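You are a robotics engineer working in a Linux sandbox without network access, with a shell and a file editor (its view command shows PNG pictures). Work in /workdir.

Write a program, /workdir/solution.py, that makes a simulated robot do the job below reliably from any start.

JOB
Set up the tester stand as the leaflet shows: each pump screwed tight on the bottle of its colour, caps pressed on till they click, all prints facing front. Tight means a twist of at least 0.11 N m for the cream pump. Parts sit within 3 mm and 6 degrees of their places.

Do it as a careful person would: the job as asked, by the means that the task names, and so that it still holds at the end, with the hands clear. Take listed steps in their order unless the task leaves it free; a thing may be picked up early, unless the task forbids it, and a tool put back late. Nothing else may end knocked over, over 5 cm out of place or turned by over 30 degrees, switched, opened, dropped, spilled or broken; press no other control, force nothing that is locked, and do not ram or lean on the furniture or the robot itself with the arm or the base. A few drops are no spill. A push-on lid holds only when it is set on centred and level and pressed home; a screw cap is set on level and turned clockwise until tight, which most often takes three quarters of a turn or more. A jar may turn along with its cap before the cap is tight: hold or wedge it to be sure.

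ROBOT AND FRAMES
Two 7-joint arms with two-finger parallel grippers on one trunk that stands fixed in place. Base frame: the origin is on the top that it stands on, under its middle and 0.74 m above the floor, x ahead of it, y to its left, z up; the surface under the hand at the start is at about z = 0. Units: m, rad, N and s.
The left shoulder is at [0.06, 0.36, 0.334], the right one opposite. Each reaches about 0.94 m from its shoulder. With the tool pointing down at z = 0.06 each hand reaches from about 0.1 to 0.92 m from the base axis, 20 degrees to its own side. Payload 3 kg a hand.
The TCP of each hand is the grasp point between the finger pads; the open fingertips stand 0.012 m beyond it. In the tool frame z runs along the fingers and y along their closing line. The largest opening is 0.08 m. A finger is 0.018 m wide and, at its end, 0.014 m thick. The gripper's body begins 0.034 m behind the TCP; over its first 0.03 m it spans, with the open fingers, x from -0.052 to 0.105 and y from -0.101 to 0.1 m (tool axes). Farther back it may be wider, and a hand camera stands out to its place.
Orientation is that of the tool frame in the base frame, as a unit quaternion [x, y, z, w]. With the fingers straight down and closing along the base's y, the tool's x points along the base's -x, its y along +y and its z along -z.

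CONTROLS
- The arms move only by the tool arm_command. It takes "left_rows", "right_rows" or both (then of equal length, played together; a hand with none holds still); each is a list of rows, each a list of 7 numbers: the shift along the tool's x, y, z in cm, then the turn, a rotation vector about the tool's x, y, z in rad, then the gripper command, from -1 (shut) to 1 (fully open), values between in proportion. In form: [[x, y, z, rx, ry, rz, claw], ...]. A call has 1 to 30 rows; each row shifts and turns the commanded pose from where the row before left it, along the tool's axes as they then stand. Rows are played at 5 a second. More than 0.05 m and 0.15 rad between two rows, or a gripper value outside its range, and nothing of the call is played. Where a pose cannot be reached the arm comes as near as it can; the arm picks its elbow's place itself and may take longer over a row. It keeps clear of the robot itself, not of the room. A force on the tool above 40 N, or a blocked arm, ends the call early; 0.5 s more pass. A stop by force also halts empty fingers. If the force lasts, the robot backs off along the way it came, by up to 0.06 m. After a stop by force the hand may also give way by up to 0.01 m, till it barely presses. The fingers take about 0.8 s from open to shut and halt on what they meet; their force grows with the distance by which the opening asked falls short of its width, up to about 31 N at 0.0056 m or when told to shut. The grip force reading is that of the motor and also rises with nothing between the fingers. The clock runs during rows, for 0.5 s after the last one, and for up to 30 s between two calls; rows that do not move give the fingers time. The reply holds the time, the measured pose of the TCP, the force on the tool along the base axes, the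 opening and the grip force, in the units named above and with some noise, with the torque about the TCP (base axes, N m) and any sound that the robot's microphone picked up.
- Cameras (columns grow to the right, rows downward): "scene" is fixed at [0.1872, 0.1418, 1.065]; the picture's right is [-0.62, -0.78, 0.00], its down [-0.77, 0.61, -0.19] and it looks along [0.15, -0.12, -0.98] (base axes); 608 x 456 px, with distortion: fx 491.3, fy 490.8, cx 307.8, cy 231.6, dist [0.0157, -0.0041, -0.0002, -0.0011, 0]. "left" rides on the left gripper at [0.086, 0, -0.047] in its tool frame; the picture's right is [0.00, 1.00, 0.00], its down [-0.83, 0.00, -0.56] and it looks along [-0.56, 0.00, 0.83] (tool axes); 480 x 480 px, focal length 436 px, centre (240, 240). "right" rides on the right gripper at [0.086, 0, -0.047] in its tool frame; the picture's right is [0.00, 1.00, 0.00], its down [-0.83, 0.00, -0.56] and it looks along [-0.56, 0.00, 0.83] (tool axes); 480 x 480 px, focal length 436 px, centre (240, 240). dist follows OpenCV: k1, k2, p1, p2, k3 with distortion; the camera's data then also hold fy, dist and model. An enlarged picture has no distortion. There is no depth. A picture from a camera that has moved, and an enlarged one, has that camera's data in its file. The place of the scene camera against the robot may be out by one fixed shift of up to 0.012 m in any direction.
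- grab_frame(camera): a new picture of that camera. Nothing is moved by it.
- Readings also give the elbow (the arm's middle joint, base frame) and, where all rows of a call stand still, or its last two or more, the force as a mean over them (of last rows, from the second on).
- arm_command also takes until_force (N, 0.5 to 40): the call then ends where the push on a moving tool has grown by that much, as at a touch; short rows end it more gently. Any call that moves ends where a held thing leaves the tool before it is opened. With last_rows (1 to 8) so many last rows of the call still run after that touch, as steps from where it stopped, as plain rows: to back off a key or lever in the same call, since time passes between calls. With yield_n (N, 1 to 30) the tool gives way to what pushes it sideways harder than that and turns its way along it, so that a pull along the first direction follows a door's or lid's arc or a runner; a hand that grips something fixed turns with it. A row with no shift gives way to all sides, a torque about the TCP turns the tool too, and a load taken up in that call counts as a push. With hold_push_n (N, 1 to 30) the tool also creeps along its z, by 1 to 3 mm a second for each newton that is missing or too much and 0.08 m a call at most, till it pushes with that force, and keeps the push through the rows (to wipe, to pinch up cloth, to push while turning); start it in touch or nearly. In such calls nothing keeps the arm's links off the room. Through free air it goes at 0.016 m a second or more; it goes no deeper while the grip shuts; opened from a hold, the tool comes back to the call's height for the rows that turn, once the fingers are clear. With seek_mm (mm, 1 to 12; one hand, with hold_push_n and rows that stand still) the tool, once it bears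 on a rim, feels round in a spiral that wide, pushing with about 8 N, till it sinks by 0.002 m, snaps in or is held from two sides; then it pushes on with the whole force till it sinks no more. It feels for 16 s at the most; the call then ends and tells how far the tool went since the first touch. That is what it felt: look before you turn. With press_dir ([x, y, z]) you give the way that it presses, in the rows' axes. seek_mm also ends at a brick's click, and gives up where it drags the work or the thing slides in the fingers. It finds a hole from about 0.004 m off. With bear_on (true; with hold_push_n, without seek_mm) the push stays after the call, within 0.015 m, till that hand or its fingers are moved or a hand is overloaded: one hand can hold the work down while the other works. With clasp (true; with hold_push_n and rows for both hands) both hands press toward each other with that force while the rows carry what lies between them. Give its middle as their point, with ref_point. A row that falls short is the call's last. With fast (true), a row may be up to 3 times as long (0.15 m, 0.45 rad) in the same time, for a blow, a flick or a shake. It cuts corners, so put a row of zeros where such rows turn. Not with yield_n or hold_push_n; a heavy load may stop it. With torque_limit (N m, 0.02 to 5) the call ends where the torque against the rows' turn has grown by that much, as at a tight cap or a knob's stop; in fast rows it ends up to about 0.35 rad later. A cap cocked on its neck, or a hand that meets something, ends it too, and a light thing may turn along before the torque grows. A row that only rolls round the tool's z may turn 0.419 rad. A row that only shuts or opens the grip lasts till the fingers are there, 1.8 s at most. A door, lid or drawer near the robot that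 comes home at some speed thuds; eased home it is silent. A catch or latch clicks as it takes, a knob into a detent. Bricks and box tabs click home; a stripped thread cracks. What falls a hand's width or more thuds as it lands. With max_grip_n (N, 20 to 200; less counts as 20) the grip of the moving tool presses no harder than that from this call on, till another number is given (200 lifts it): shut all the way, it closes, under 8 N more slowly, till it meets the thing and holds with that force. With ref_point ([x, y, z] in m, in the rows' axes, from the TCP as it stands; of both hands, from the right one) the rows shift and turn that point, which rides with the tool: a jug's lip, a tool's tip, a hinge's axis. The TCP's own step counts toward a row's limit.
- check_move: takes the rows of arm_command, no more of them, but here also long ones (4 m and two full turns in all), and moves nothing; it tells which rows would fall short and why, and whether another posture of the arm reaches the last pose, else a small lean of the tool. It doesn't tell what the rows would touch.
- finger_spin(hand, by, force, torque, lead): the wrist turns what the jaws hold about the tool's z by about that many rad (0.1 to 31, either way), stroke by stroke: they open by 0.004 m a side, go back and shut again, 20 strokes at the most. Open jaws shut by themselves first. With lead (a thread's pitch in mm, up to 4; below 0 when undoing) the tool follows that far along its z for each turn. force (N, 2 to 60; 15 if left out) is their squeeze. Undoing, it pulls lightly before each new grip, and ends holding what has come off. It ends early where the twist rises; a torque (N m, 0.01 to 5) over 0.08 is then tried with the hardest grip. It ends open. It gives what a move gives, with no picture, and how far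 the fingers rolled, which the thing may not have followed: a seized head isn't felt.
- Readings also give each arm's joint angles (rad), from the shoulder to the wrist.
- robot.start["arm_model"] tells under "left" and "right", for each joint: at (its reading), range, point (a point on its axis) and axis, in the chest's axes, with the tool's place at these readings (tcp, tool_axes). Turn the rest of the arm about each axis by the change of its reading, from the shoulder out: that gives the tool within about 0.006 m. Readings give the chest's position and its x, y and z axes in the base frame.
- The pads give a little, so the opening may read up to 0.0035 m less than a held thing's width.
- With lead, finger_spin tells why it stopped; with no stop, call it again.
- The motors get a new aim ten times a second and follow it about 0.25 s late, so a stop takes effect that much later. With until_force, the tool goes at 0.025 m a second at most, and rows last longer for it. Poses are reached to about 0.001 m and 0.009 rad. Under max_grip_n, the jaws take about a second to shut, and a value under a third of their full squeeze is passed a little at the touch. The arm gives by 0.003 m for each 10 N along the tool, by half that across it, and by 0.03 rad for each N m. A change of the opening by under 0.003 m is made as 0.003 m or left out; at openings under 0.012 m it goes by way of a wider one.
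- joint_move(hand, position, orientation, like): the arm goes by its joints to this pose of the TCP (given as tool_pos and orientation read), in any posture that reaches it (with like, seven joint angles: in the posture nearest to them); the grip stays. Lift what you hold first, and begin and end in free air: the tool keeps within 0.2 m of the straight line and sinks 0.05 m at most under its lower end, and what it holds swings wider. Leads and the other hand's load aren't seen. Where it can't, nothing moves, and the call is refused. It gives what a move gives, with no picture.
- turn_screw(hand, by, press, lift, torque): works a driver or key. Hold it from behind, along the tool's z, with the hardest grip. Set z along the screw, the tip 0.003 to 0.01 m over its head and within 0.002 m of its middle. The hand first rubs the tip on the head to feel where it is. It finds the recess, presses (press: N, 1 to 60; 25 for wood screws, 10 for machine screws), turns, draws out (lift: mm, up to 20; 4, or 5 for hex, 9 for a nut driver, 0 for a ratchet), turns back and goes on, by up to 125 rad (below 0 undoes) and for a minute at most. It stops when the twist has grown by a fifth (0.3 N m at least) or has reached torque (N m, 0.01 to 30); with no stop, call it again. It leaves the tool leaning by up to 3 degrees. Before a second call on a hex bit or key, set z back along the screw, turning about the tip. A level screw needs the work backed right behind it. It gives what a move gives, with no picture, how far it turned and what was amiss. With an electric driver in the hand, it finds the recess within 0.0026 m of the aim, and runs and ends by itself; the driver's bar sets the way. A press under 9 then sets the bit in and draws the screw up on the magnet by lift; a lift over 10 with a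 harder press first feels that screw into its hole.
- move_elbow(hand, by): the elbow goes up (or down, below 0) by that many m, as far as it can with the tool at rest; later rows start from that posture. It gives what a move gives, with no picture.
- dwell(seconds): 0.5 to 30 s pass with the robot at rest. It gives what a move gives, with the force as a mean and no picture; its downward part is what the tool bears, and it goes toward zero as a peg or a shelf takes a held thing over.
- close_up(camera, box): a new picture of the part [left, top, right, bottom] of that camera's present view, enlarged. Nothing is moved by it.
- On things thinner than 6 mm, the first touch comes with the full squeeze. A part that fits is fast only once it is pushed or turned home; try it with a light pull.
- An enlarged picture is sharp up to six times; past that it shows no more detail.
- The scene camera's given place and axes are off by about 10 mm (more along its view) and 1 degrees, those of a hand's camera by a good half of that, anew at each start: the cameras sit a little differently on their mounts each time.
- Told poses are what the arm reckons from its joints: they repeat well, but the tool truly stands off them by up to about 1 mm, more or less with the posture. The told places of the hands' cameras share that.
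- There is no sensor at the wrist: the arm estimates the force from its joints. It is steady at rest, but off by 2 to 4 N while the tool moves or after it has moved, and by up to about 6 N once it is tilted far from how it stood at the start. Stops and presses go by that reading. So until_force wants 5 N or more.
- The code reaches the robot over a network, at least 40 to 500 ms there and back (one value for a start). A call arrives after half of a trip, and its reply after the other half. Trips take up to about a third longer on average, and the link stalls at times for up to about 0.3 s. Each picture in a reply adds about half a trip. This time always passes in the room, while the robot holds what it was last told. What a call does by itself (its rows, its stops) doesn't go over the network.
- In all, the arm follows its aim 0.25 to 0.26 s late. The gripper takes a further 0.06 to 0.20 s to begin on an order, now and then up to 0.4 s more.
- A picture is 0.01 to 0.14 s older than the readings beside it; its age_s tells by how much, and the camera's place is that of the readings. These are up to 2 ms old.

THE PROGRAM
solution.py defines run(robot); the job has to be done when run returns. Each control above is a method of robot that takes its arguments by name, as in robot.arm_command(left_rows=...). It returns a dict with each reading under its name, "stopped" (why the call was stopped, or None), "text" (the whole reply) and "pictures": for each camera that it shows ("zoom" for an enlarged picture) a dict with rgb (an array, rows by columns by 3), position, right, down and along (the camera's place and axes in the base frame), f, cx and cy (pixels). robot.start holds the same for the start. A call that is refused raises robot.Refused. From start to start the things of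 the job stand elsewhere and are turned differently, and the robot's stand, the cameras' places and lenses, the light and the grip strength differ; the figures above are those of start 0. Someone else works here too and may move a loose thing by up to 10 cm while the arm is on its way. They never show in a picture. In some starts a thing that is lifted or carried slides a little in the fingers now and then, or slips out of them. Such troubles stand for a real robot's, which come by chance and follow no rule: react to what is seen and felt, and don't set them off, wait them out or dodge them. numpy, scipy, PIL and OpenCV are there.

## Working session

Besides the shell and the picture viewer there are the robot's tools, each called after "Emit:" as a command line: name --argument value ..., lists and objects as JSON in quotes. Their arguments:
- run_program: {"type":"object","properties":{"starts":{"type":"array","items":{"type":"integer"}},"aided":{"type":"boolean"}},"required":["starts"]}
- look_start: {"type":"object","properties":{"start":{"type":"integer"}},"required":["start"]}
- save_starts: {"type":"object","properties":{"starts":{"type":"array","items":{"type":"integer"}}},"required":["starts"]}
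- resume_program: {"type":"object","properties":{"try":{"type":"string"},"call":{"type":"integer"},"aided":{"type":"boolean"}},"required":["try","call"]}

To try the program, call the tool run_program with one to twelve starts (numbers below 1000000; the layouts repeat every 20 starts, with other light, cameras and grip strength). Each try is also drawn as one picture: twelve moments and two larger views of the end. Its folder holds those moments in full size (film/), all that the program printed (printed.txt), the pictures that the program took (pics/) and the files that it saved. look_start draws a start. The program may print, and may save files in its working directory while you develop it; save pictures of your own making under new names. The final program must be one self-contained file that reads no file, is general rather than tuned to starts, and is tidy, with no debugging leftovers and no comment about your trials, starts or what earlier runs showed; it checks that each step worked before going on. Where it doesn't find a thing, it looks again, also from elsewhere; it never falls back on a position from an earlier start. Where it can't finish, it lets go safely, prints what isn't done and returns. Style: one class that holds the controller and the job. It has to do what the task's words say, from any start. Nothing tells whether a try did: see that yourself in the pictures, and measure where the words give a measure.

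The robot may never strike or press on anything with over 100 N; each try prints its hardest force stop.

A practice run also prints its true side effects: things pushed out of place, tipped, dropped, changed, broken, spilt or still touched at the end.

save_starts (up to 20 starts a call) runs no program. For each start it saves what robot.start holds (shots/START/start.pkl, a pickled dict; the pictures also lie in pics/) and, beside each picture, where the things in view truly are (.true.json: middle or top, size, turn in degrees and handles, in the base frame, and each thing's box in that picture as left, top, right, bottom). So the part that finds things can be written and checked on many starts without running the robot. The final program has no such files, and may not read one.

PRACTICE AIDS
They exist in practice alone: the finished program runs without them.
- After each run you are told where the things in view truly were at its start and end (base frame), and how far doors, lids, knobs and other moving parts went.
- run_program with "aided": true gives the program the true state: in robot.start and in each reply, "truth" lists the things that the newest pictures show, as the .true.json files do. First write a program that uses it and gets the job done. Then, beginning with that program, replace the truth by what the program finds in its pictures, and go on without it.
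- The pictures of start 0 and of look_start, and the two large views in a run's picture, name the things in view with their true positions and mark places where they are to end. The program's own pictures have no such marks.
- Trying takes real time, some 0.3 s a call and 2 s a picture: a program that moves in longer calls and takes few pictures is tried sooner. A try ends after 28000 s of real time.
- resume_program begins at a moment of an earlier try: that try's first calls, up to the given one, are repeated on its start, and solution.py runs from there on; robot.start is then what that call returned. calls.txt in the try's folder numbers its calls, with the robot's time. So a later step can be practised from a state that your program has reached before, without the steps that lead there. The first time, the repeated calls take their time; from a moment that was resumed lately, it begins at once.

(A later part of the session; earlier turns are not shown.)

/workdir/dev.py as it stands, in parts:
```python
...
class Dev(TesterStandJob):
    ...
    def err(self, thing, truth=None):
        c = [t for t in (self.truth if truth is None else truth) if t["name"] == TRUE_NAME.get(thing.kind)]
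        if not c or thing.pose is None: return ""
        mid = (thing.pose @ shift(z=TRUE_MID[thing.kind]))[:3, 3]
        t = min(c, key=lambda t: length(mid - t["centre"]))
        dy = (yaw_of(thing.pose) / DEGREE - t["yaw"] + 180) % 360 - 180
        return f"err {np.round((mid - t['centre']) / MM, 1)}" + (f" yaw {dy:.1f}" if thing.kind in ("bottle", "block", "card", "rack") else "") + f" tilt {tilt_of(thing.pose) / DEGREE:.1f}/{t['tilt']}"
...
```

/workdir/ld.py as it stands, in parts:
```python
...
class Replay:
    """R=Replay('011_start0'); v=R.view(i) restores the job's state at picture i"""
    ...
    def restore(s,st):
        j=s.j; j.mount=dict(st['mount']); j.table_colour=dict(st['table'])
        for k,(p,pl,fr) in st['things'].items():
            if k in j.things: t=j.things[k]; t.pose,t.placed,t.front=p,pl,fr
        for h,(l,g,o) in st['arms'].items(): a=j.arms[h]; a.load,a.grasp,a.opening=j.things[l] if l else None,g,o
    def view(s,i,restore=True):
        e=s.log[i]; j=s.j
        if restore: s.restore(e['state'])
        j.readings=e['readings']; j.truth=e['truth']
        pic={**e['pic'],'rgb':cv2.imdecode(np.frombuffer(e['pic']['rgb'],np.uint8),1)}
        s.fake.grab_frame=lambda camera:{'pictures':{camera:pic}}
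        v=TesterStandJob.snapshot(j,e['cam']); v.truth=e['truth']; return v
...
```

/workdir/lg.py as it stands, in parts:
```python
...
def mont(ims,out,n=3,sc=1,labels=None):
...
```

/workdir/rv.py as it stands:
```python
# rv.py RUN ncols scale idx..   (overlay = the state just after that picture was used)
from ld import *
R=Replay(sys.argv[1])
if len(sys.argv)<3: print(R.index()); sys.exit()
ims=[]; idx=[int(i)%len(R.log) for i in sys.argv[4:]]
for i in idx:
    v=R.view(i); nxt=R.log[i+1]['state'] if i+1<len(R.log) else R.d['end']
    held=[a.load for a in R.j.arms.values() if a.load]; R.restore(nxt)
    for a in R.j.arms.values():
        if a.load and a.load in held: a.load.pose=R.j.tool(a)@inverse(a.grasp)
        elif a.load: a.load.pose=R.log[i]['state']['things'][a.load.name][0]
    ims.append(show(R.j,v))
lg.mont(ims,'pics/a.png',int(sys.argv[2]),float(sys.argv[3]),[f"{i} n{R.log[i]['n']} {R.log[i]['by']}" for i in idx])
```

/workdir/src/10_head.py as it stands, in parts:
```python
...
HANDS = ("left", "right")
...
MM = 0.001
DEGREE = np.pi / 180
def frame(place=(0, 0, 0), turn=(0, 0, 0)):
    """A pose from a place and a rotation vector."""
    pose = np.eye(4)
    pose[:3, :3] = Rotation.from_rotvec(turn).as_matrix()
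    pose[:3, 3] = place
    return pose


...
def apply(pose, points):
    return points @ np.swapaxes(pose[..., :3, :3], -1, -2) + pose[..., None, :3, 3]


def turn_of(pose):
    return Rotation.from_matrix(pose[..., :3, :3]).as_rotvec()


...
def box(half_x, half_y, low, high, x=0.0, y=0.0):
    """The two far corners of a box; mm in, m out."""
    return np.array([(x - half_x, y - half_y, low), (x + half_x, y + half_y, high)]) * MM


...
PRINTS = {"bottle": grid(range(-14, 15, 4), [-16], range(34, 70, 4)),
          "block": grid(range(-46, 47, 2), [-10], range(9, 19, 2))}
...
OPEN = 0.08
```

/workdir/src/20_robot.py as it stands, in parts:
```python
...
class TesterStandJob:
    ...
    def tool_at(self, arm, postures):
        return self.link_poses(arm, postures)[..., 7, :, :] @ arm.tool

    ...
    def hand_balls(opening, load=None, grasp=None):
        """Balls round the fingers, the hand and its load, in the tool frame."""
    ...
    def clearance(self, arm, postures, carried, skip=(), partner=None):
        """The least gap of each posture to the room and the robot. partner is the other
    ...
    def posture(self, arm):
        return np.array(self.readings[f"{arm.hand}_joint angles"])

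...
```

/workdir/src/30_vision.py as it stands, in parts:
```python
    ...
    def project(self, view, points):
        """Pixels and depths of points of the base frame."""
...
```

Emit:
run_program --starts '[0,1,4,8,10,17]' --aided true

```text
start 0: the program ran to its end; ended at 73 s after 42 calls; force stops 0; side effects: none; picture: runs/012_start0/film.png
truly, at the start (base frame, m): hand cream bottle middle [0.435, 0.359, 0.048], turned -31.0 degrees; hand cream bottle middle [0.445, 0.474, 0.048], turned -103.0 degrees; hand cream bottle middle [0.31, 0.375, 0.048], turned -45.0 degrees; poster card middle [0.547, 0.353, 0.098], turned -96.0 degrees; price block middle [0.153, 0.182, 0.013], turned -5.0 degrees; cream pump middle [0.462, -0.121, 0.064], turned -111.0 degrees; dust cap middle [0.177, -0.104, 0.015], turned -109.0 degrees; cream pump middle [0.5, -0.018, 0.064], turned -111.0 degrees; dust cap middle [0.269, -0.129, 0.015], turned -70.0 degrees; cream pump middle [0.481, -0.07, 0.064], turned -111.0 degrees; dust cap middle [0.251, -0.294, 0.015], turned -144.0 degrees; pump rack middle [0.481, -0.07, 0.037], turned -111.0 degrees; leaflet middle [0.684, 0.1, 0.273], turned -90.0 degrees; card rest middle [0.547, 0.353, 0.016], turned -96.0 degrees
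truly, at the end (base frame, m): hand cream bottle middle [0.435, 0.359, 0.048], turned -31.0 degrees; hand cream bottle middle [0.445, 0.474, 0.048], turned -103.0 degrees; hand cream bottle middle [0.31, 0.375, 0.048], turned -45.0 degrees; poster card middle [0.547, 0.353, 0.098], turned -96.0 degrees; price block middle [0.153, 0.182, 0.013], turned -5.0 degrees; cream pump middle [0.462, -0.121, 0.064], turned -111.0 degrees; dust cap middle [0.177, -0.104, 0.015], turned -109.0 degrees; cream pump middle [0.5, -0.018, 0.064], turned -111.0 degrees; dust cap middle [0.269, -0.129, 0.015], turned -70.0 degrees; cream pump middle [0.481, -0.07, 0.064], turned -111.0 degrees; dust cap middle [0.251, -0.294, 0.015], turned -144.0 degrees
[13 19s] left [0.3598 0.0996 0.0001] -90.07
[26 41s] right [0.3604 0.0995 0.0001] -90.19
[26 41s] missing 6
[42 73s] missing ['green pump']
[42 73s] real 55s cpu 8s pictures 17

start 1: the program ran to its end; ended at 109 s after 73 calls; force stops 0; side effects: none; picture: runs/012_start1/film.png
truly, at the start (base frame, m): hand cream bottle middle [0.248, 0.05, 0.048], turned -46.0 degrees; hand cream bottle middle [0.32, 0.057, 0.048], turned -74.0 degrees; poster card middle [0.478, 0.056, 0.098], turned -122.0 degrees; price block middle [0.3, -0.382, 0.013], turned 6.0 degrees; cream pump middle [0.552, -0.479, 0.064], turned -71.0 degrees; dust cap middle [0.366, -0.499, 0.015], turned -60.0 degrees; cream pump middle [0.516, -0.375, 0.064], turned -71.0 degrees; dust cap middle [0.339, -0.557, 0.015], turned -98.0 degrees; cream pump middle [0.534, -0.427, 0.064], turned -71.0 degrees; dust cap middle [0.267, -0.619, 0.015], turned 138.0 degrees; leaflet middle [0.684, -0.2, 0.273], turned -90.0 degrees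; pump rack middle [0.534, -0.427, 0.037], turned -71.0 degrees; card rest middle [0.478, 0.056, 0.016], turned -122.0 degrees
truly, at the end (base frame, m): poster card middle [0.478, 0.056, 0.098], turned -122.0 degrees; price block middle [0.3, -0.382, 0.013], turned 6.0 degrees; dust cap middle [0.366, -0.499, 0.015], turned -60.0 degrees; dust cap middle [0.339, -0.557, 0.015], turned -98.0 degrees; dust cap middle [0.267, -0.619, 0.015], turned 138.0 degrees
[12 16s] left [ 0.3597 -0.1997 -0.    ] -89.87
[25 34s] right [ 0.3589 -0.1982 -0.    ] -90.73
[25 34s] missing 7
[73 108s] missing ['card']
[73 108s] real 91s cpu 18s pictures 34

start 4: the program ran to its end; ended at 19 s after 12 calls; force stops 0; side effects: none; picture: runs/012_start4/film.png
truly, at the start (base frame, m): hand cream bottle middle [0.112, -0.035, 0.048], turned 89.0 degrees; hand cream bottle middle [0.03, 0.09, 0.048], turned -36.0 degrees; hand cream bottle middle [0.205, -0.093, 0.048], turned -28.0 degrees; poster card middle [0.271, 0.135, 0.098], turned -71.0 degrees; price block middle [0.378, -0.418, 0.013], turned 171.0 degrees; cream pump middle [0.705, -0.307, 0.064], turned -43.0 degrees; dust cap middle [0.617, -0.362, 0.015], turned -10.0 degrees; cream pump middle [0.624, -0.232, 0.064], turned -43.0 degrees; dust cap middle [0.521, -0.492, 0.015], turned 174.0 degrees; cream pump middle [0.664, -0.269, 0.064], turned -43.0 degrees; dust cap middle [0.677, -0.402, 0.015], turned -82.0 degrees; leaflet middle [0.625, 0.059, 0.273], turned -45.0 degrees; pump rack middle [0.664, -0.269, 0.037], turned -43.0 degrees
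truly, at the end (base frame, m): hand cream bottle middle [0.112, -0.035, 0.048], turned 89.0 degrees; hand cream bottle middle [0.03, 0.09, 0.048], turned -36.0 degrees; hand cream bottle middle [0.205, -0.093, 0.048], turned -28.0 degrees; poster card middle [0.271, 0.135, 0.098], turned -71.0 degrees; price block middle [0.378, -0.418, 0.013], turned 171.0 degrees; cream pump middle [0.705, -0.307, 0.064], turned -43.0 degrees; dust cap middle [0.617, -0.362, 0.015], turned -10.0 degrees; cream pump middle [0.624, -0.232, 0.064], turned -43.0 degrees; dust cap middle [0.521, -0.492, 0.015], turned 174.0 degrees; cream pump middle [0.664, -0.269, 0.064], turned -43.0 degrees; dust cap middle [0.677, -0.402, 0.015], turned -82.0 degrees; leaflet middle [0.625, 0.059, 0.273], turned -45.0 degrees; pump rack middle [0.664, -0.269, 0.037], turned -43.0 degrees; card rest middle [0.271, 0.135, 0.016], turned -71.0 degrees
[12 19s] left [ 0.395  -0.1705  0.0001] -44.86
[12 19s] SETBACK the left arm finds no clear way
[12 19s] real 16s cpu 3s pictures 6

start 8: the program ran to its end; ended at 16 s after 12 calls; force stops 0; side effects: none; picture: runs/012_start8/film.png
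truly, at the start (base frame, m): hand cream bottle middle [0.161, -0.121, 0.048], turned -43.0 degrees; hand cream bottle middle [0.147, 0.118, 0.048], turned -58.0 degrees; hand cream bottle middle [0.226, -0.058, 0.048], turned -85.0 degrees; poster card middle [0.373, 0.06, 0.098], turned -53.0 degrees; price block middle [0.36, -0.376, 0.013], turned -133.0 degrees; cream pump middle [0.645, -0.321, 0.064], turned -71.0 degrees; dust cap middle [0.474, -0.346, 0.015], turned -80.0 degrees; cream pump middle [0.609, -0.217, 0.064], turned -71.0 degrees; dust cap middle [0.454, -0.464, 0.015], turned -20.0 degrees; cream pump middle [0.627, -0.269, 0.064], turned -71.0 degrees; dust cap middle [0.591, -0.508, 0.015], turned 179.0 degrees; leaflet middle [0.625, 0.059, 0.273], turned -45.0 degrees; card rest middle [0.373, 0.06, 0.016], turned -53.0 degrees; pump rack middle [0.627, -0.269, 0.037], turned -71.0 degrees
truly, at the end (base frame, m): hand cream bottle middle [0.161, -0.121, 0.048], turned -43.0 degrees; hand cream bottle middle [0.147, 0.118, 0.048], turned -58.0 degrees; hand cream bottle middle [0.226, -0.058, 0.048], turned -85.0 degrees; poster card middle [0.373, 0.06, 0.098], turned -53.0 degrees; price block middle [0.36, -0.376, 0.013], turned -133.0 degrees; cream pump middle [0.645, -0.321, 0.064], turned -71.0 degrees; dust cap middle [0.474, -0.346, 0.015], turned -80.0 degrees; cream pump middle [0.609, -0.217, 0.064], turned -71.0 degrees; dust cap middle [0.454, -0.464, 0.015], turned -20.0 degrees; cream pump middle [0.627, -0.269, 0.064], turned -71.0 degrees; dust cap middle [0.591, -0.508, 0.015], turned 179.0 degrees; pump rack middle [0.627, -0.269, 0.037], turned -71.0 degrees; card rest middle [0.373, 0.06, 0.016], turned -53.0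 degrees; leaflet middle [0.625, 0.059, 0.273], turned -45.0 degrees
[12 16s] left [ 0.3964 -0.169   0.    ] -45.19
[12 16s] SETBACK the left arm finds no clear way
[12 16s] real 14s cpu 3s pictures 6

start 10: the program ran to its end; ended at 105 s after 61 calls; force stops 0; side effects: none; picture: runs/012_start10/film.png
truly, at the start (base frame, m): hand cream bottle middle [0.281, 0.424, 0.048], turned -59.0 degrees; hand cream bottle middle [0.206, 0.507, 0.048], turned 95.0 degrees; hand cream bottle middle [0.314, 0.357, 0.048], turned -84.0 degrees; poster card middle [0.436, 0.374, 0.098], turned -123.0 degrees; price block middle [0.475, 0.159, 0.013], turned -89.0 degrees; cream pump middle [0.553, -0.186, 0.064], turned -55.0 degrees; dust cap middle [0.275, -0.089, 0.015], turned -97.0 degrees; cream pump middle [0.49, -0.096, 0.064], turned -55.0 degrees; dust cap middle [0.22, -0.209, 0.015], turned -47.0 degrees; cream pump middle [0.522, -0.141, 0.064], turned -55.0 degrees; dust cap middle [0.3, -0.235, 0.015], turned -118.0 degrees; leaflet middle [0.681, 0.102, 0.273], turned -90.0 degrees; pump rack middle [0.522, -0.141, 0.037], turned -55.0 degrees; card rest middle [0.436, 0.374, 0.016], turned -123.0 degrees
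truly, at the end (base frame, m): hand cream bottle middle [0.281, 0.424, 0.048], turned -59.0 degrees; hand cream bottle middle [0.206, 0.507, 0.048], turned 95.0 degrees; hand cream bottle middle [0.314, 0.357, 0.048], turned -84.0 degrees; poster card middle [0.436, 0.374, 0.098], turned -123.0 degrees; price block middle [0.475, 0.159, 0.013], turned -89.0 degrees; cream pump middle [0.553, -0.186, 0.064], turned -55.0 degrees; dust cap middle [0.275, -0.089, 0.015], turned -97.0 degrees; cream pump middle [0.49, -0.096, 0.064], turned -55.0 degrees; dust cap middle [0.22, -0.209, 0.015], turned -47.0 degrees; cream pump middle [0.522, -0.141, 0.064], turned -55.0 degrees; dust cap middle [0.3, -0.235, 0.015], turned -118.0 degrees; card rest middle [0.436, 0.374, 0.016], turned -123.0 degrees
[13 16s] left [0.3601 0.1003 0.0001] -90.26
[26 38s] right [0.3601 0.1001 0.0001] -90.4
[26 38s] missing 7
[61 104s] missing ['block']
[61 104s] real 79s cpu 15s pictures 24

start 17: the program ran to its end; ended at 170 s after 86 calls; force stops 0; side effects: none; picture: runs/012_start17/film.png
truly, at the start (base frame, m): hand cream bottle middle [0.347, 0.095, 0.048], turned 21.0 degrees; poster card middle [0.521, 0.092, 0.098], turned -96.0 degrees; price block middle [0.162, 0.134, 0.013], turned -170.0 degrees; cream pump middle [0.387, -0.402, 0.064], turned -123.0 degrees; dust cap middle [0.198, -0.227, 0.015], turned -124.0 degrees; cream pump middle [0.447, -0.309, 0.064], turned -123.0 degrees; dust cap middle [0.28, -0.371, 0.015], turned -115.0 degrees; cream pump middle [0.417, -0.356, 0.064], turned -123.0 degrees; dust cap middle [0.305, -0.511, 0.015], turned -121.0 degrees; leaflet middle [0.687, -0.059, 0.273], turned -90.0 degrees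; pump rack middle [0.417, -0.356, 0.037], turned -123.0 degrees; card rest middle [0.521, 0.092, 0.016], turned -96.0 degrees
truly, at the end (base frame, m): hand cream bottle middle [0.414, 0.201, 0.048], turned -28.0 degrees; hand cream bottle middle [0.407, 0.34, 0.048], turned -79.0 degrees; hand cream bottle middle [0.347, 0.095, 0.048], turned 21.0 degrees; poster card middle [0.521, 0.092, 0.098], turned -96.0 degrees; price block middle [0.162, 0.134, 0.013], turned -170.0 degrees; cream pump middle [0.387, -0.402, 0.064], turned -123.0 degrees; dust cap middle [0.198, -0.227, 0.015], turned -124.0 degrees; cream pump middle [0.447, -0.309, 0.064], turned -123.0 degrees; dust cap middle [0.28, -0.371, 0.015], turned -115.0 degrees; cream pump middle [0.417, -0.356, 0.064], turned -123.0 degrees; dust cap middle [0.305, -0.511, 0.015], turned -121.0 degrees
[12 17s] left [ 0.3601 -0.0996 -0.    ] -89.82
[25 40s] right [ 0.3598 -0.1001  0.    ] -90.15
[25 40s] missing 11
[86 170s] missing ['card', 'cap 3']
[86 170s] real 124s cpu 20s pictures 36
```

```bash
cd /workdir && cat > ev.py <<'E'
from ld import *
for run in sys.argv[1:]:
    R=Replay(run); R.restore(R.d['end']); j=R.j
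    truth=[t for e in R.log for t in e['truth']]
    print(run, {c:((j.mount[c][:3,3]/MM).round(1).tolist(),(turn_of(j.mount[c])/DEGREE).round(2).tolist()) for c in HANDS})
    print('   ',' | '.join(f"{t.name} {j.err(t,truth).split(' tilt')[0][4:] if t.pose is not None else 'NONE'}"+(f" f{t.front:.1f}" if t.kind in PRINTS else '') for t in j.things.values() if t.colour and t is not j.stand))
E
python ev.py 012_start0 012_start1 012_start10 012_start17; python rv.py 012_start0; python rv.py 012_start0 4 0.8 6 7 8 9 10 11 12 13 14 15 16 5
```

```text
012_start0 {'left': ([3.7, -2.0, 13.8], [0.03, 0.46, -0.02]), 'right': ([-0.1, -4.5, 1.4], [-0.24, 0.17, 0.07])}
    card [-0.2  0.1 -0. ] yaw 0.3 | rack [-0.2 -0.1  0.2] yaw 0.4 | block [-0.1 -0.6 -0. ] yaw -0.3 f0.3 | green bottle [ 1.1 -0.9 -0.8] yaw 178.0 f0.0 | green pump NONE | pink bottle [ 0.5  0.2 -1.5] yaw 1.5 f0.4 | pink pump [ 0.3 -0.9  0.2] | orange bottle [ 0.3 -0.5 -0.6] yaw -0.1 f0.9 | orange pump [-0.2 -0.6  0.2] | cap 1 [ 0.1 -0.4 -0.9] | cap 2 [-0.6 -0.6 -0.9] | cap 3 [-0.5 -0.7 -0.6]
012_start1 {'left': ([3.9, 4.3, -12.8], [-0.39, 0.1, -0.16]), 'right': ([-0.4, -3.7, 9.9], [0.06, 0.44, -0.23])}
    card NONE | rack [4.3 0.3 0.7] yaw 178.8 | block [6.1 1.8 1.1] yaw -0.4 f0.7 | green bottle [-0.9  7.8 -0.9] yaw -0.9 f0.4 | green pump [5.1 0.2 0.1] | pink bottle [-0.6  2.4 -1.3] yaw -3.1 f2.2 | pink pump [ 7.2  2.7 -0.3] | orange bottle [ 1.9  4.6 -0.3] yaw 3.1 f0.8 | orange pump [ 6.2  1.5 -0.2] | cap 1 [ 4.  -0.3 -0.8] | cap 2 [ 5.2  0.3 -0.5] | cap 3 [ 6.2 -0.5 -0.2]
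012_start10 {'left': ([1.0, -4.0, -6.1], [-0.47, -0.09, -0.35]), 'right': ([4.4, 4.3, 8.5], [0.1, 0.24, -0.16])}
    card [-4.9  3.2  0. ] yaw -179.9 | rack [-0.3  0.6  0.6] yaw 179.4 | block NONE f0.0 | green bottle [-0.7  0.  -1. ] yaw -3.7 f1.3 | green pump [ 0.8 -0.6  0.4] | pink bottle [ 0.4 -0.1 -0.1] yaw -3.8 f1.9 | pink pump [1.2 0.5 0.2] | orange bottle [-2.6 -1.3 -0.5] yaw -9.7 f0.0 | orange pump [ 0.1 -0.1  0.3] | cap 1 [-11.4  11.1  -0.5] | cap 2 [-16.1   2.2  -0.5] | cap 3 [-0.1  1.2 -0.6]
012_start17 {'left': ([-0.2, -0.7, -8.5], [-0.37, -0.33, -0.17]), 'right': ([2.2, 2.9, 8.9], [0.24, -0.35, -0.17])}
    card NONE | rack [ 0.7 -0.1  1.2] yaw 0.0 | block [ 0.5 -0.7  1.3] yaw 0.2 f3.8 | green bottle [-1.2  0.6 -1.2] yaw -179.9 f0.1 | green pump [ 0.6  2.2 -0.4] | pink bottle [-0.7  0.2 -0.5] yaw 1.3 f1.2 | pink pump [0.8 1.3 0. ] | orange bottle [-0.9 -0.3 -0.6] yaw 2.1 f1.2 | orange pump [0.3 1.5 0.4] | cap 1 [-0.1 -0.4  0.6] | cap 2 [ 1.2  1.  -0.3] | cap 3 NONE
0:1s:find_stand<run 1:5l:look_at<calibrate 2:7l:look_at<calibrate 3:9l:look_at<calibrate 4:11l:look_at<calibrate 5:13l:look_at<calibrate 6:18r:look_at<calibrate 7:20r:look_at<calibrate 8:22r:look_at<calibrate 9:24r:look_at<calibrate 10:26r:look_at<calibrate 11:28r:look_at<survey 12:33l:look_at<survey 13:35l:look_at<survey 14:37l:look_at<survey 15:39l:look_at<survey 16:42l:look_at<survey
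```

View /workdir/pics/a.png

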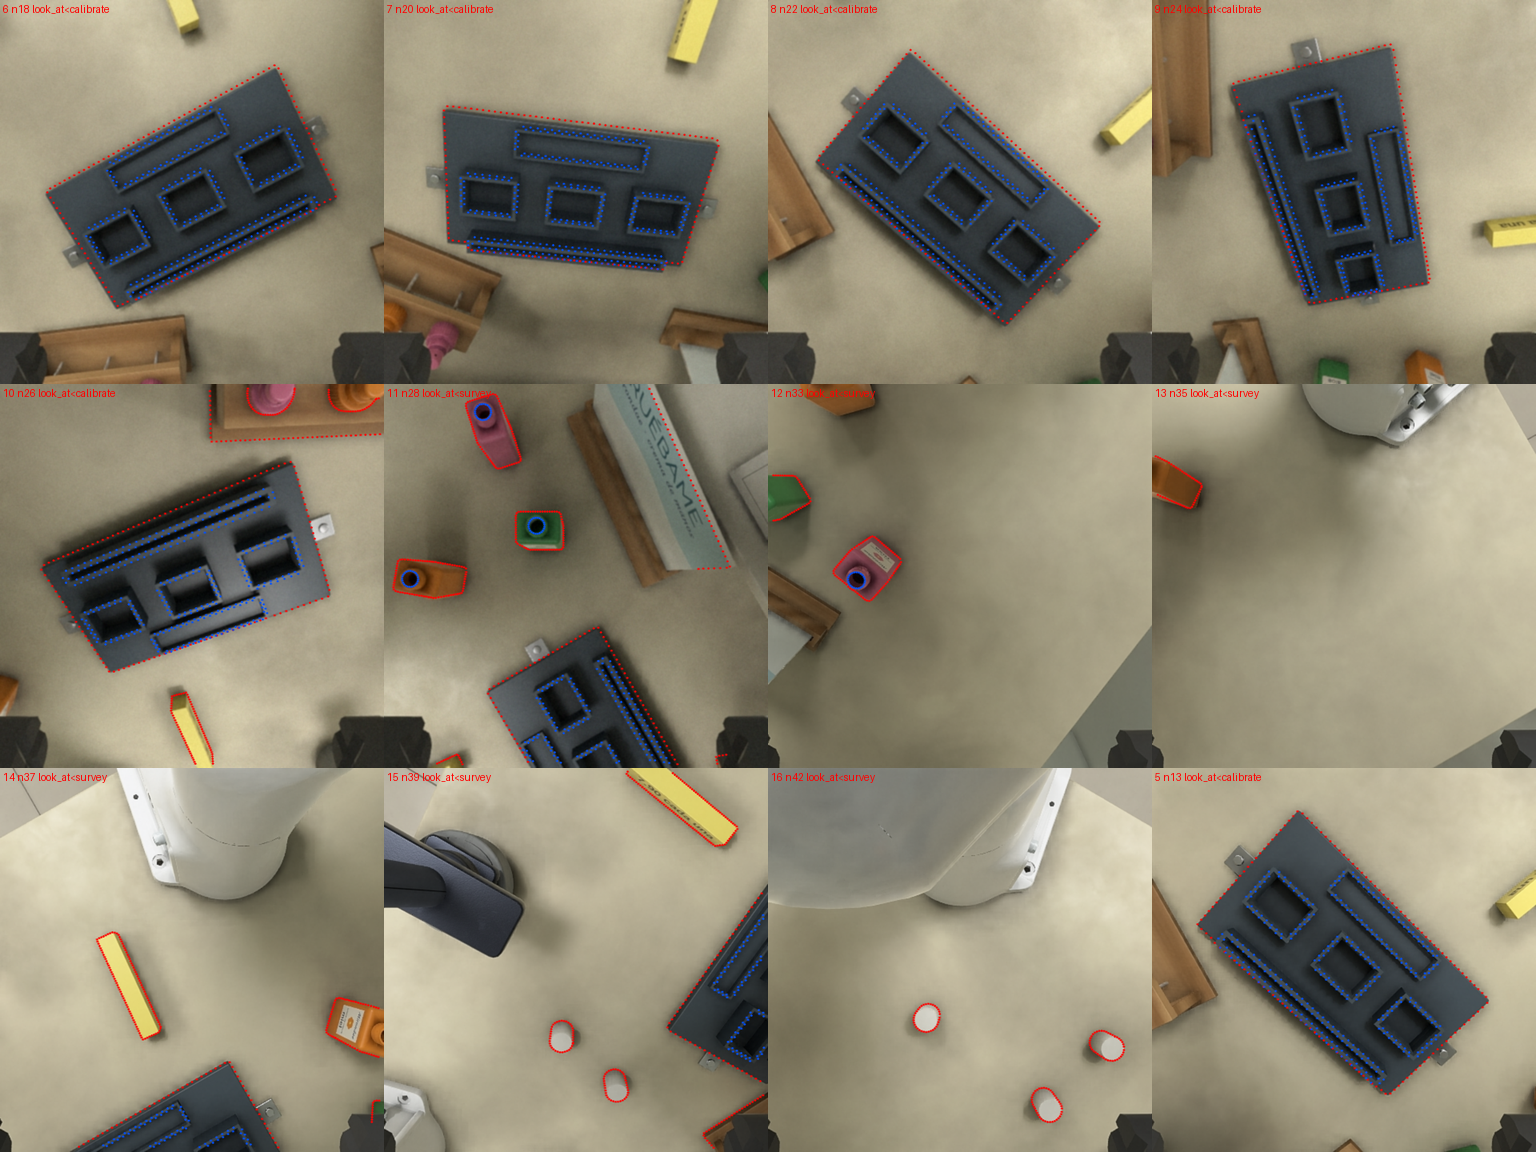

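```bash
cd /workdir && python rv.py 012_start1 6 0.55 1 2 3 4 5 6 7 8 9 10 11 12 13 18 19 20 21 22 23 24 25 26 27 28; cp pics/a.png pics/b.png; python rv.py 012_start10 6 0.55 1 2 3 4 5 6 7 8 9 10 11 12 13 14 15 16 17 18 19 20 21 22 23
```

```text
(no output)
```

View /workdir/pics/b.png

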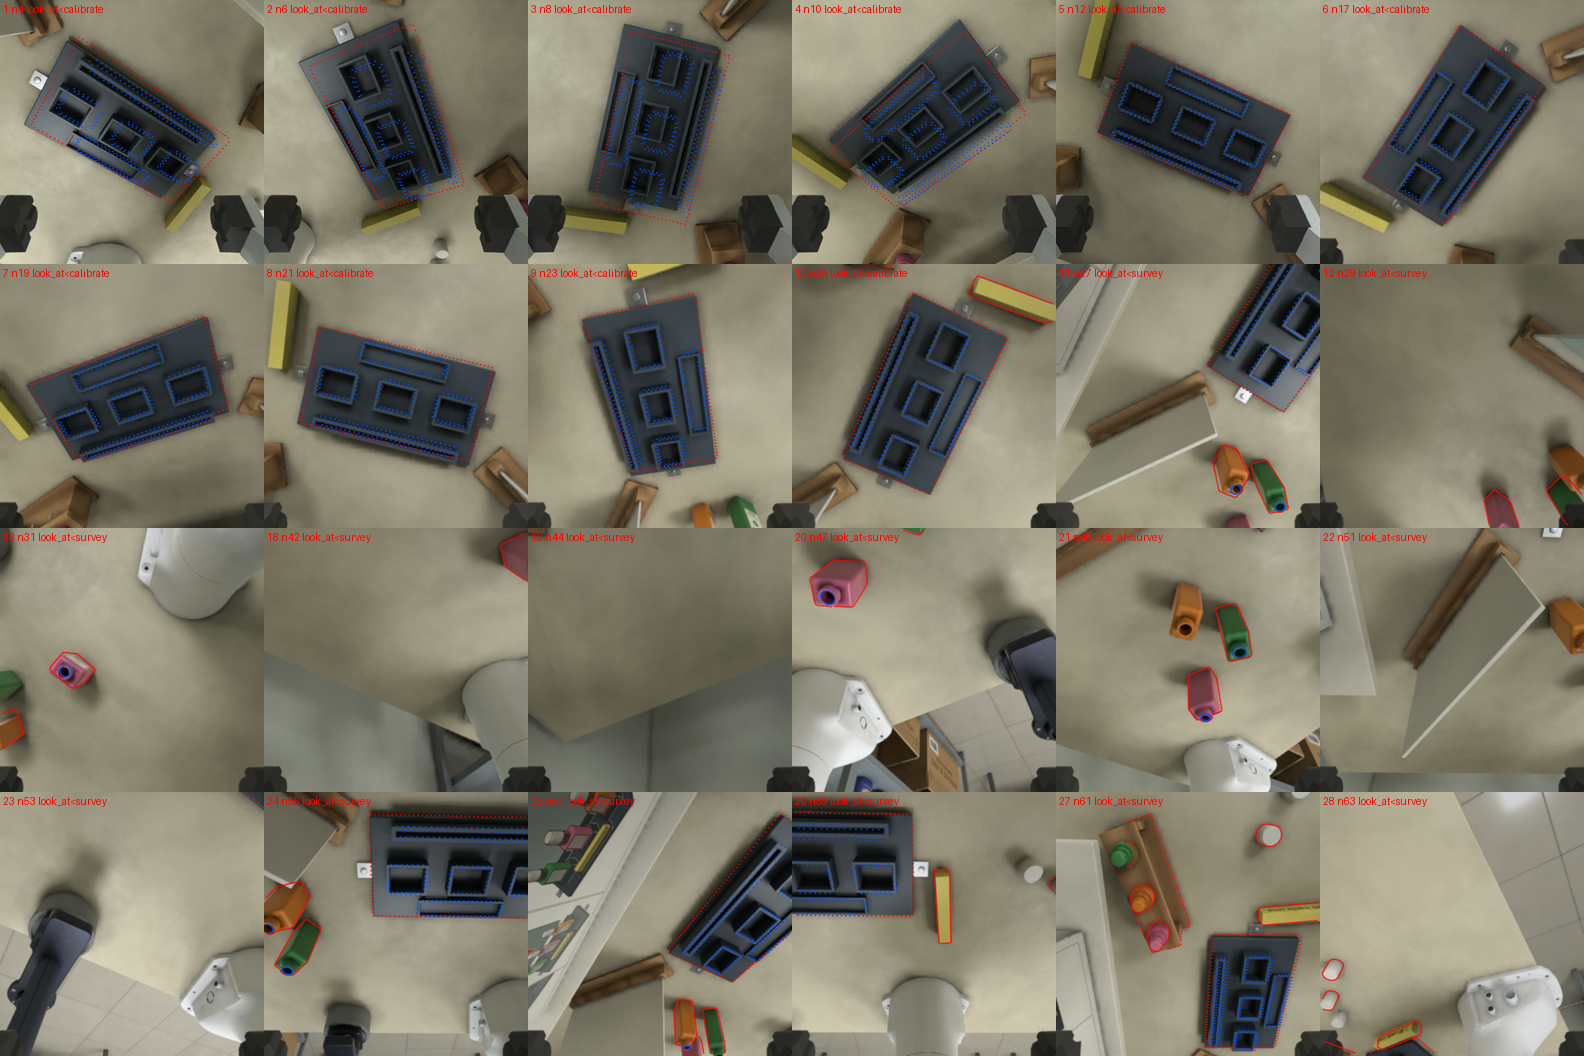

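View /workdir/pics/a.png

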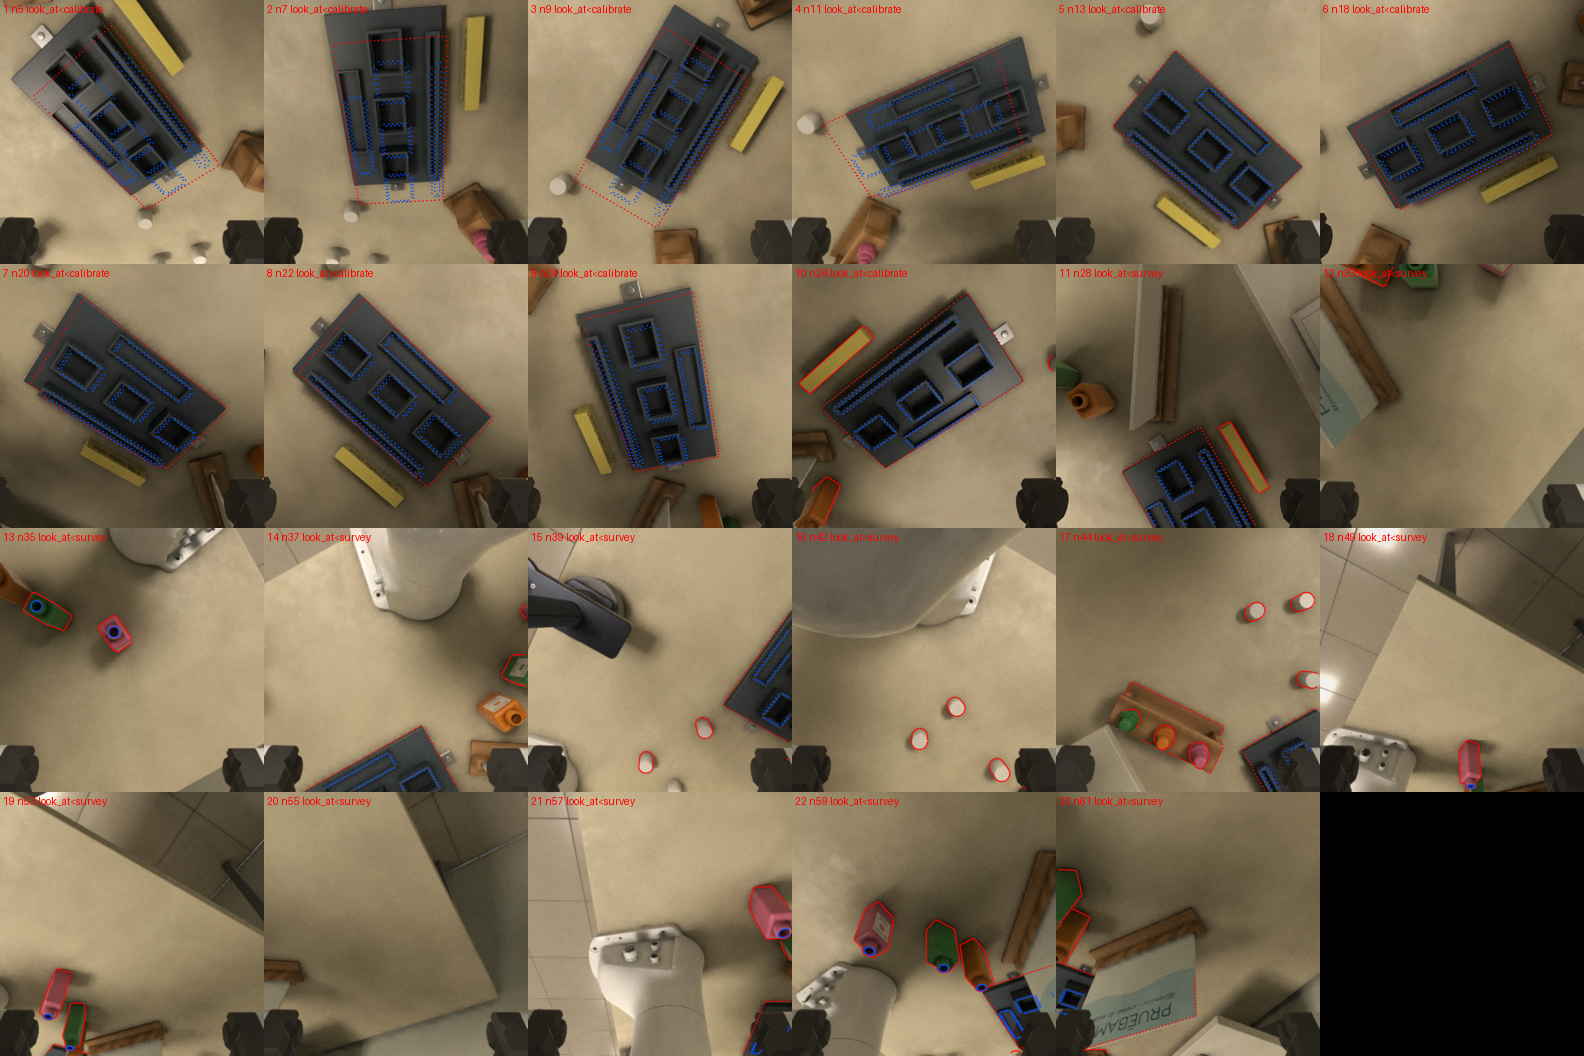

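```bash
cd /workdir && cat > t2.py <<'E'
from ld import *
ims=[]
def wire(im,j,v,pose,boxes,sc,col=(255,0,0)):
    for b in boxes:
        C=np.array(list(product(*b.T))); px=(j.project(v,apply(pose,C))[0]+.5)*sc-.5
        for a in range(8):
            for d in (1,2,4):
                if not a&d: cv2.line(im,tuple((px[a]*16).astype(int)),tuple((px[a|d]*16).astype(int)),col,1,cv2.LINE_AA,4)
for run,ii in (('012_start0',(11,7)),('012_start10',(11,22,23)),('012_start17',(11,))):
    R=Replay(run); j=R.j
    t=[t for e in R.log for t in e['truth'] if t['name']=='card rest'][0]
    P=frame((*t['centre'][:2],0),(0,0,t['yaw']*DEGREE))
    for i in ii:
        v=R.view(i); j.mount=R.d['end']['mount']; sc=3
        im=cv2.resize(np.clip(v.raw*1.4,0,255).astype(np.uint8),None,fx=sc,fy=sc,interpolation=cv2.INTER_CUBIC)
        wire(im,j,v,P,[box(110,30,0,8),box(106,8,8,32)],sc); wire(im,j,v,P,[box(100,2,8,188)],sc,(0,0,255))
        c=(j.project(v,apply(P,np.array([[0,0,.03]])))[0][0]*sc).astype(int); c=np.clip(c,400,1440-400)
        ims.append(im[c[1]-400:c[1]+400,c[0]-400:c[0]+400])
lg.mont(ims,'pics/a.png',3,.65)
E
python t2.py
```

```text
(no output)
```

View /workdir/pics/a.png

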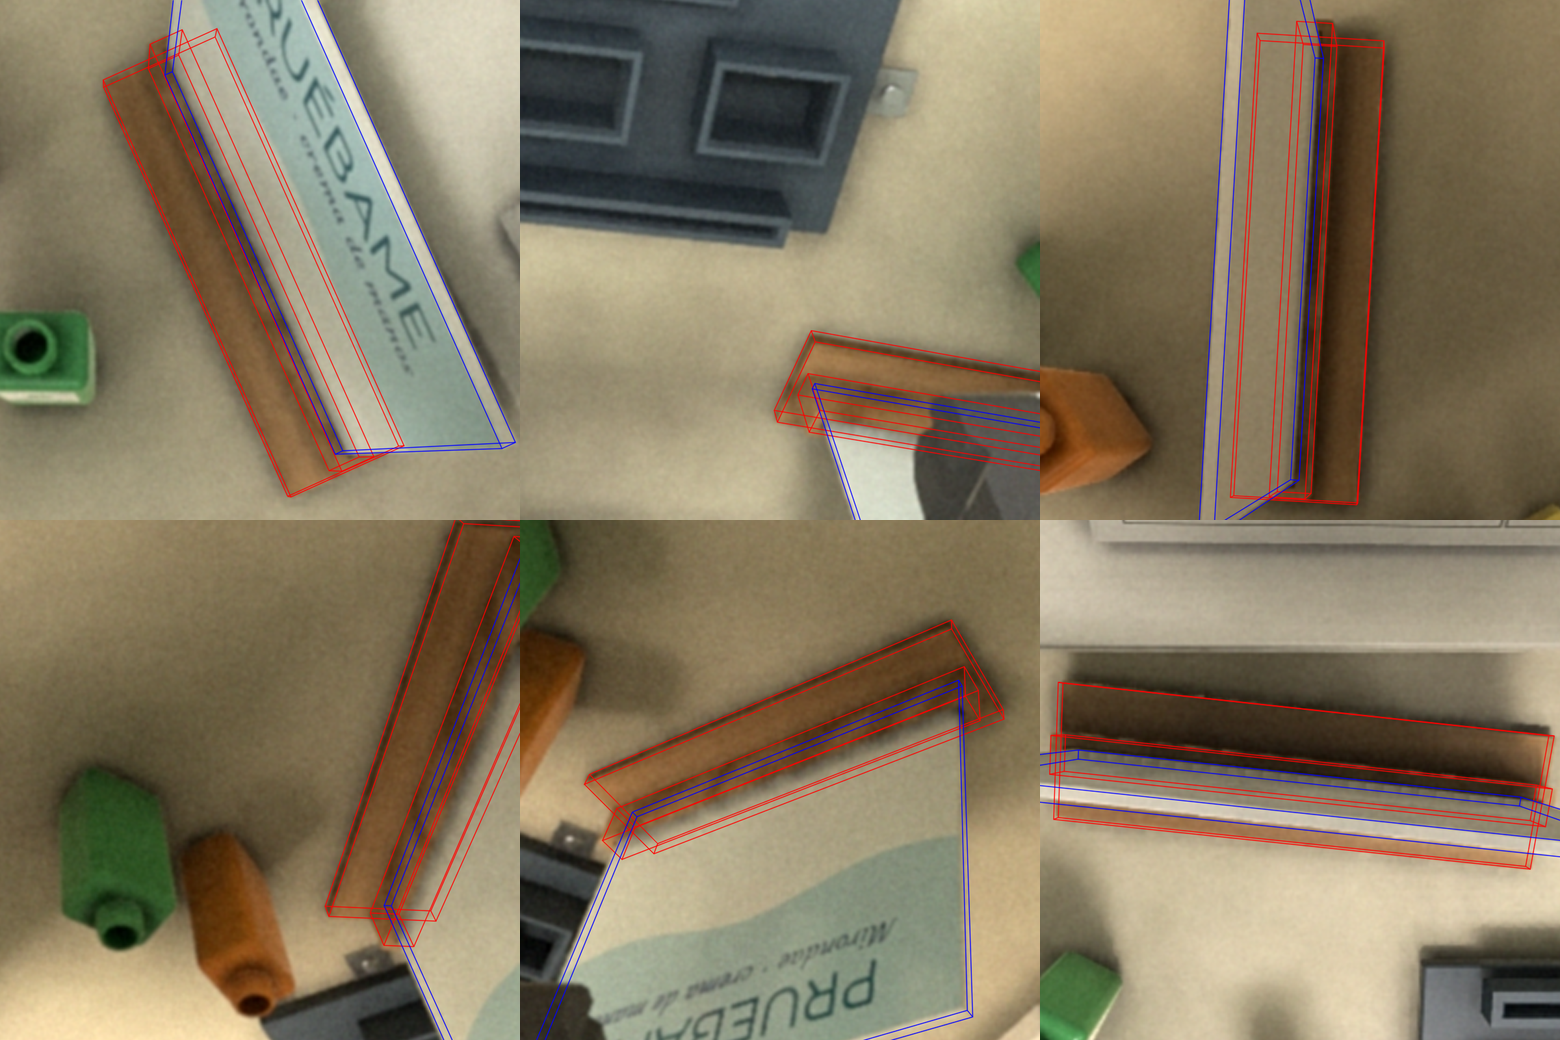

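```bash
cd /workdir && cat > t2.py <<'E'
from ld import *
for run in ('012_start4','012_start0'):
    R=Replay(run); j=R.j; R.view(5); R.restore(R.d['end']); 
    for arm in j.arms.values():
        print(run,arm.hand,j.posture(arm),j.clearance(arm,j.posture(arm)[None],j.hand_balls(OPEN)))
        s=np.sign(arm.base[1])
        for q2,q4,q6 in ((-.9,2.5,1.6),(-1.1,2.4,1.8),(-1.0,2.2,1.9),(-.7,2.0,1.9),(-1.2,2.7,1.6)):
            Q=np.array([[h*DEGREE,q2,0,q4,0,q6,-.0] for h in (-70,-45,-20,0,20,45)])
            T=j.tool_at(arm,Q[3]); print((q2,q4,q6),T[:3,3]-arm.base,T[:3,2],j.clearance(arm,Q,j.hand_balls(OPEN)))
    print(arm.limits.T)
E
python t2.py
```

```text
012_start4 left [1.012 0.297 0.087 1.801 0.148 1.047 1.506] [0.05]
(-0.9, 2.5, 1.6) [ 0.2657 -0.      0.4543] [-0.0583  0.     -0.9983] [-0.0436 -0.065  -0.0429  0.0028  0.06    0.06  ]
(-1.1, 2.4, 1.8) [ 0.2002 -0.      0.5297] [ 0.0416  0.     -0.9991] [0.0359 0.0187 0.0369 0.0529 0.06   0.06  ]
(-1.0, 2.2, 1.9) [ 0.2032 -0.0001  0.5869] [ 0.0416  0.     -0.9991] [0.0338 0.0157 0.0342 0.0509 0.06   0.06  ]
(-0.7, 2.0, 1.9) [ 0.2832 -0.0001  0.5991] [-0.0583  0.     -0.9983] [-0.0593 -0.065  -0.0586 -0.0095  0.0565  0.06  ]
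(-1.2, 2.7, 1.6) [ 0.2091 -0.      0.4315] [ 0.0416  0.     -0.9991] [0.0137 0.0098 0.0288 0.0466 0.06   0.06  ]
012_start4 right [-1.651 -0.562 -0.005  2.442 -0.005  1.265  0.   ] [0.05]
(-0.9, 2.5, 1.6) [ 0.2657 -0.      0.4543] [-0.0584  0.     -0.9983] [ 0.0532  0.06    0.06   -0.0025 -0.037  -0.0665]
(-1.1, 2.4, 1.8) [ 0.2002 -0.      0.5297] [ 0.0415  0.     -0.9991] [0.0358 0.0351 0.06   0.0538 0.0134 0.0136]
(-1.0, 2.2, 1.9) [ 0.2031 -0.      0.5868] [ 0.0415  0.     -0.9991] [0.0486 0.054  0.06   0.06   0.048  0.0281]
(-0.7, 2.0, 1.9) [ 0.2832 -0.      0.5991] [-0.0584  0.     -0.9983] [ 0.06    0.06    0.06    0.06    0.0156 -0.0049]
(-1.2, 2.7, 1.6) [ 0.2091 -0.      0.4315] [ 0.0415  0.     -0.9991] [ 0.0135  0.017   0.06    0.0319 -0.0301 -0.05  ]
[[-2.8623 -1.7279 -2.8623  0.1047 -2.8623 -0.576  -3.6477]
 [ 2.8623  1.7279  2.8623  3.0369  2.8623  3.1241  2.0769]]
012_start0 left [ 0.778 -0.34  -0.192  2.532  0.396  1.068  1.152] [0.06]
(-0.9, 2.5, 1.6) [0.2657 0.     0.4546] [-0.0582  0.0001 -0.9983] [0.06 0.06 0.06 0.06 0.06 0.06]
(-1.1, 2.4, 1.8) [0.2002 0.     0.53  ] [ 0.0418  0.0001 -0.9991] [0.0359 0.0352 0.06   0.06   0.06   0.06  ]
(-1.0, 2.2, 1.9) [0.2032 0.     0.5871] [ 0.0418  0.0001 -0.9991] [0.0578 0.0541 0.06   0.06   0.06   0.06  ]
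(-0.7, 2.0, 1.9) [0.2832 0.     0.5994] [-0.0582  0.0001 -0.9983] [0.06 0.06 0.06 0.06 0.06 0.06]
(-1.2, 2.7, 1.6) [0.2091 0.     0.4317] [ 0.0418  0.0001 -0.9991] [0.0136 0.0171 0.06   0.06   0.06   0.06  ]
012_start0 right [-1.536 -0.567 -0.101  2.442 -0.056  1.267  0.051] [0.06]
(-0.9, 2.5, 1.6) [ 0.2657 -0.      0.4546] [-0.0584 -0.0001 -0.9983] [0.06 0.06 0.06 0.06 0.06 0.06]
(-1.1, 2.4, 1.8) [ 0.2002 -0.      0.5299] [ 0.0415 -0.0001 -0.9991] [0.0359 0.0352 0.06   0.06   0.06   0.06  ]
(-1.0, 2.2, 1.9) [ 0.2032 -0.      0.5871] [ 0.0415 -0.0001 -0.9991] [0.0578 0.0542 0.06   0.06   0.06   0.06  ]
(-0.7, 2.0, 1.9) [ 0.2832 -0.      0.5993] [-0.0584 -0.0001 -0.9983] [0.06 0.06 0.06 0.06 0.06 0.06]
(-1.2, 2.7, 1.6) [ 0.2091 -0.      0.4317] [ 0.0415 -0.0001 -0.9991] [0.0137 0.0171 0.06   0.06   0.06   0.06  ]
[[-2.8623 -1.7279 -2.8623  0.1047 -2.8623 -0.576  -3.6477]
 [ 2.8623  1.7279  2.8623  3.0369  2.8623  3.1241  2.0769]]
```

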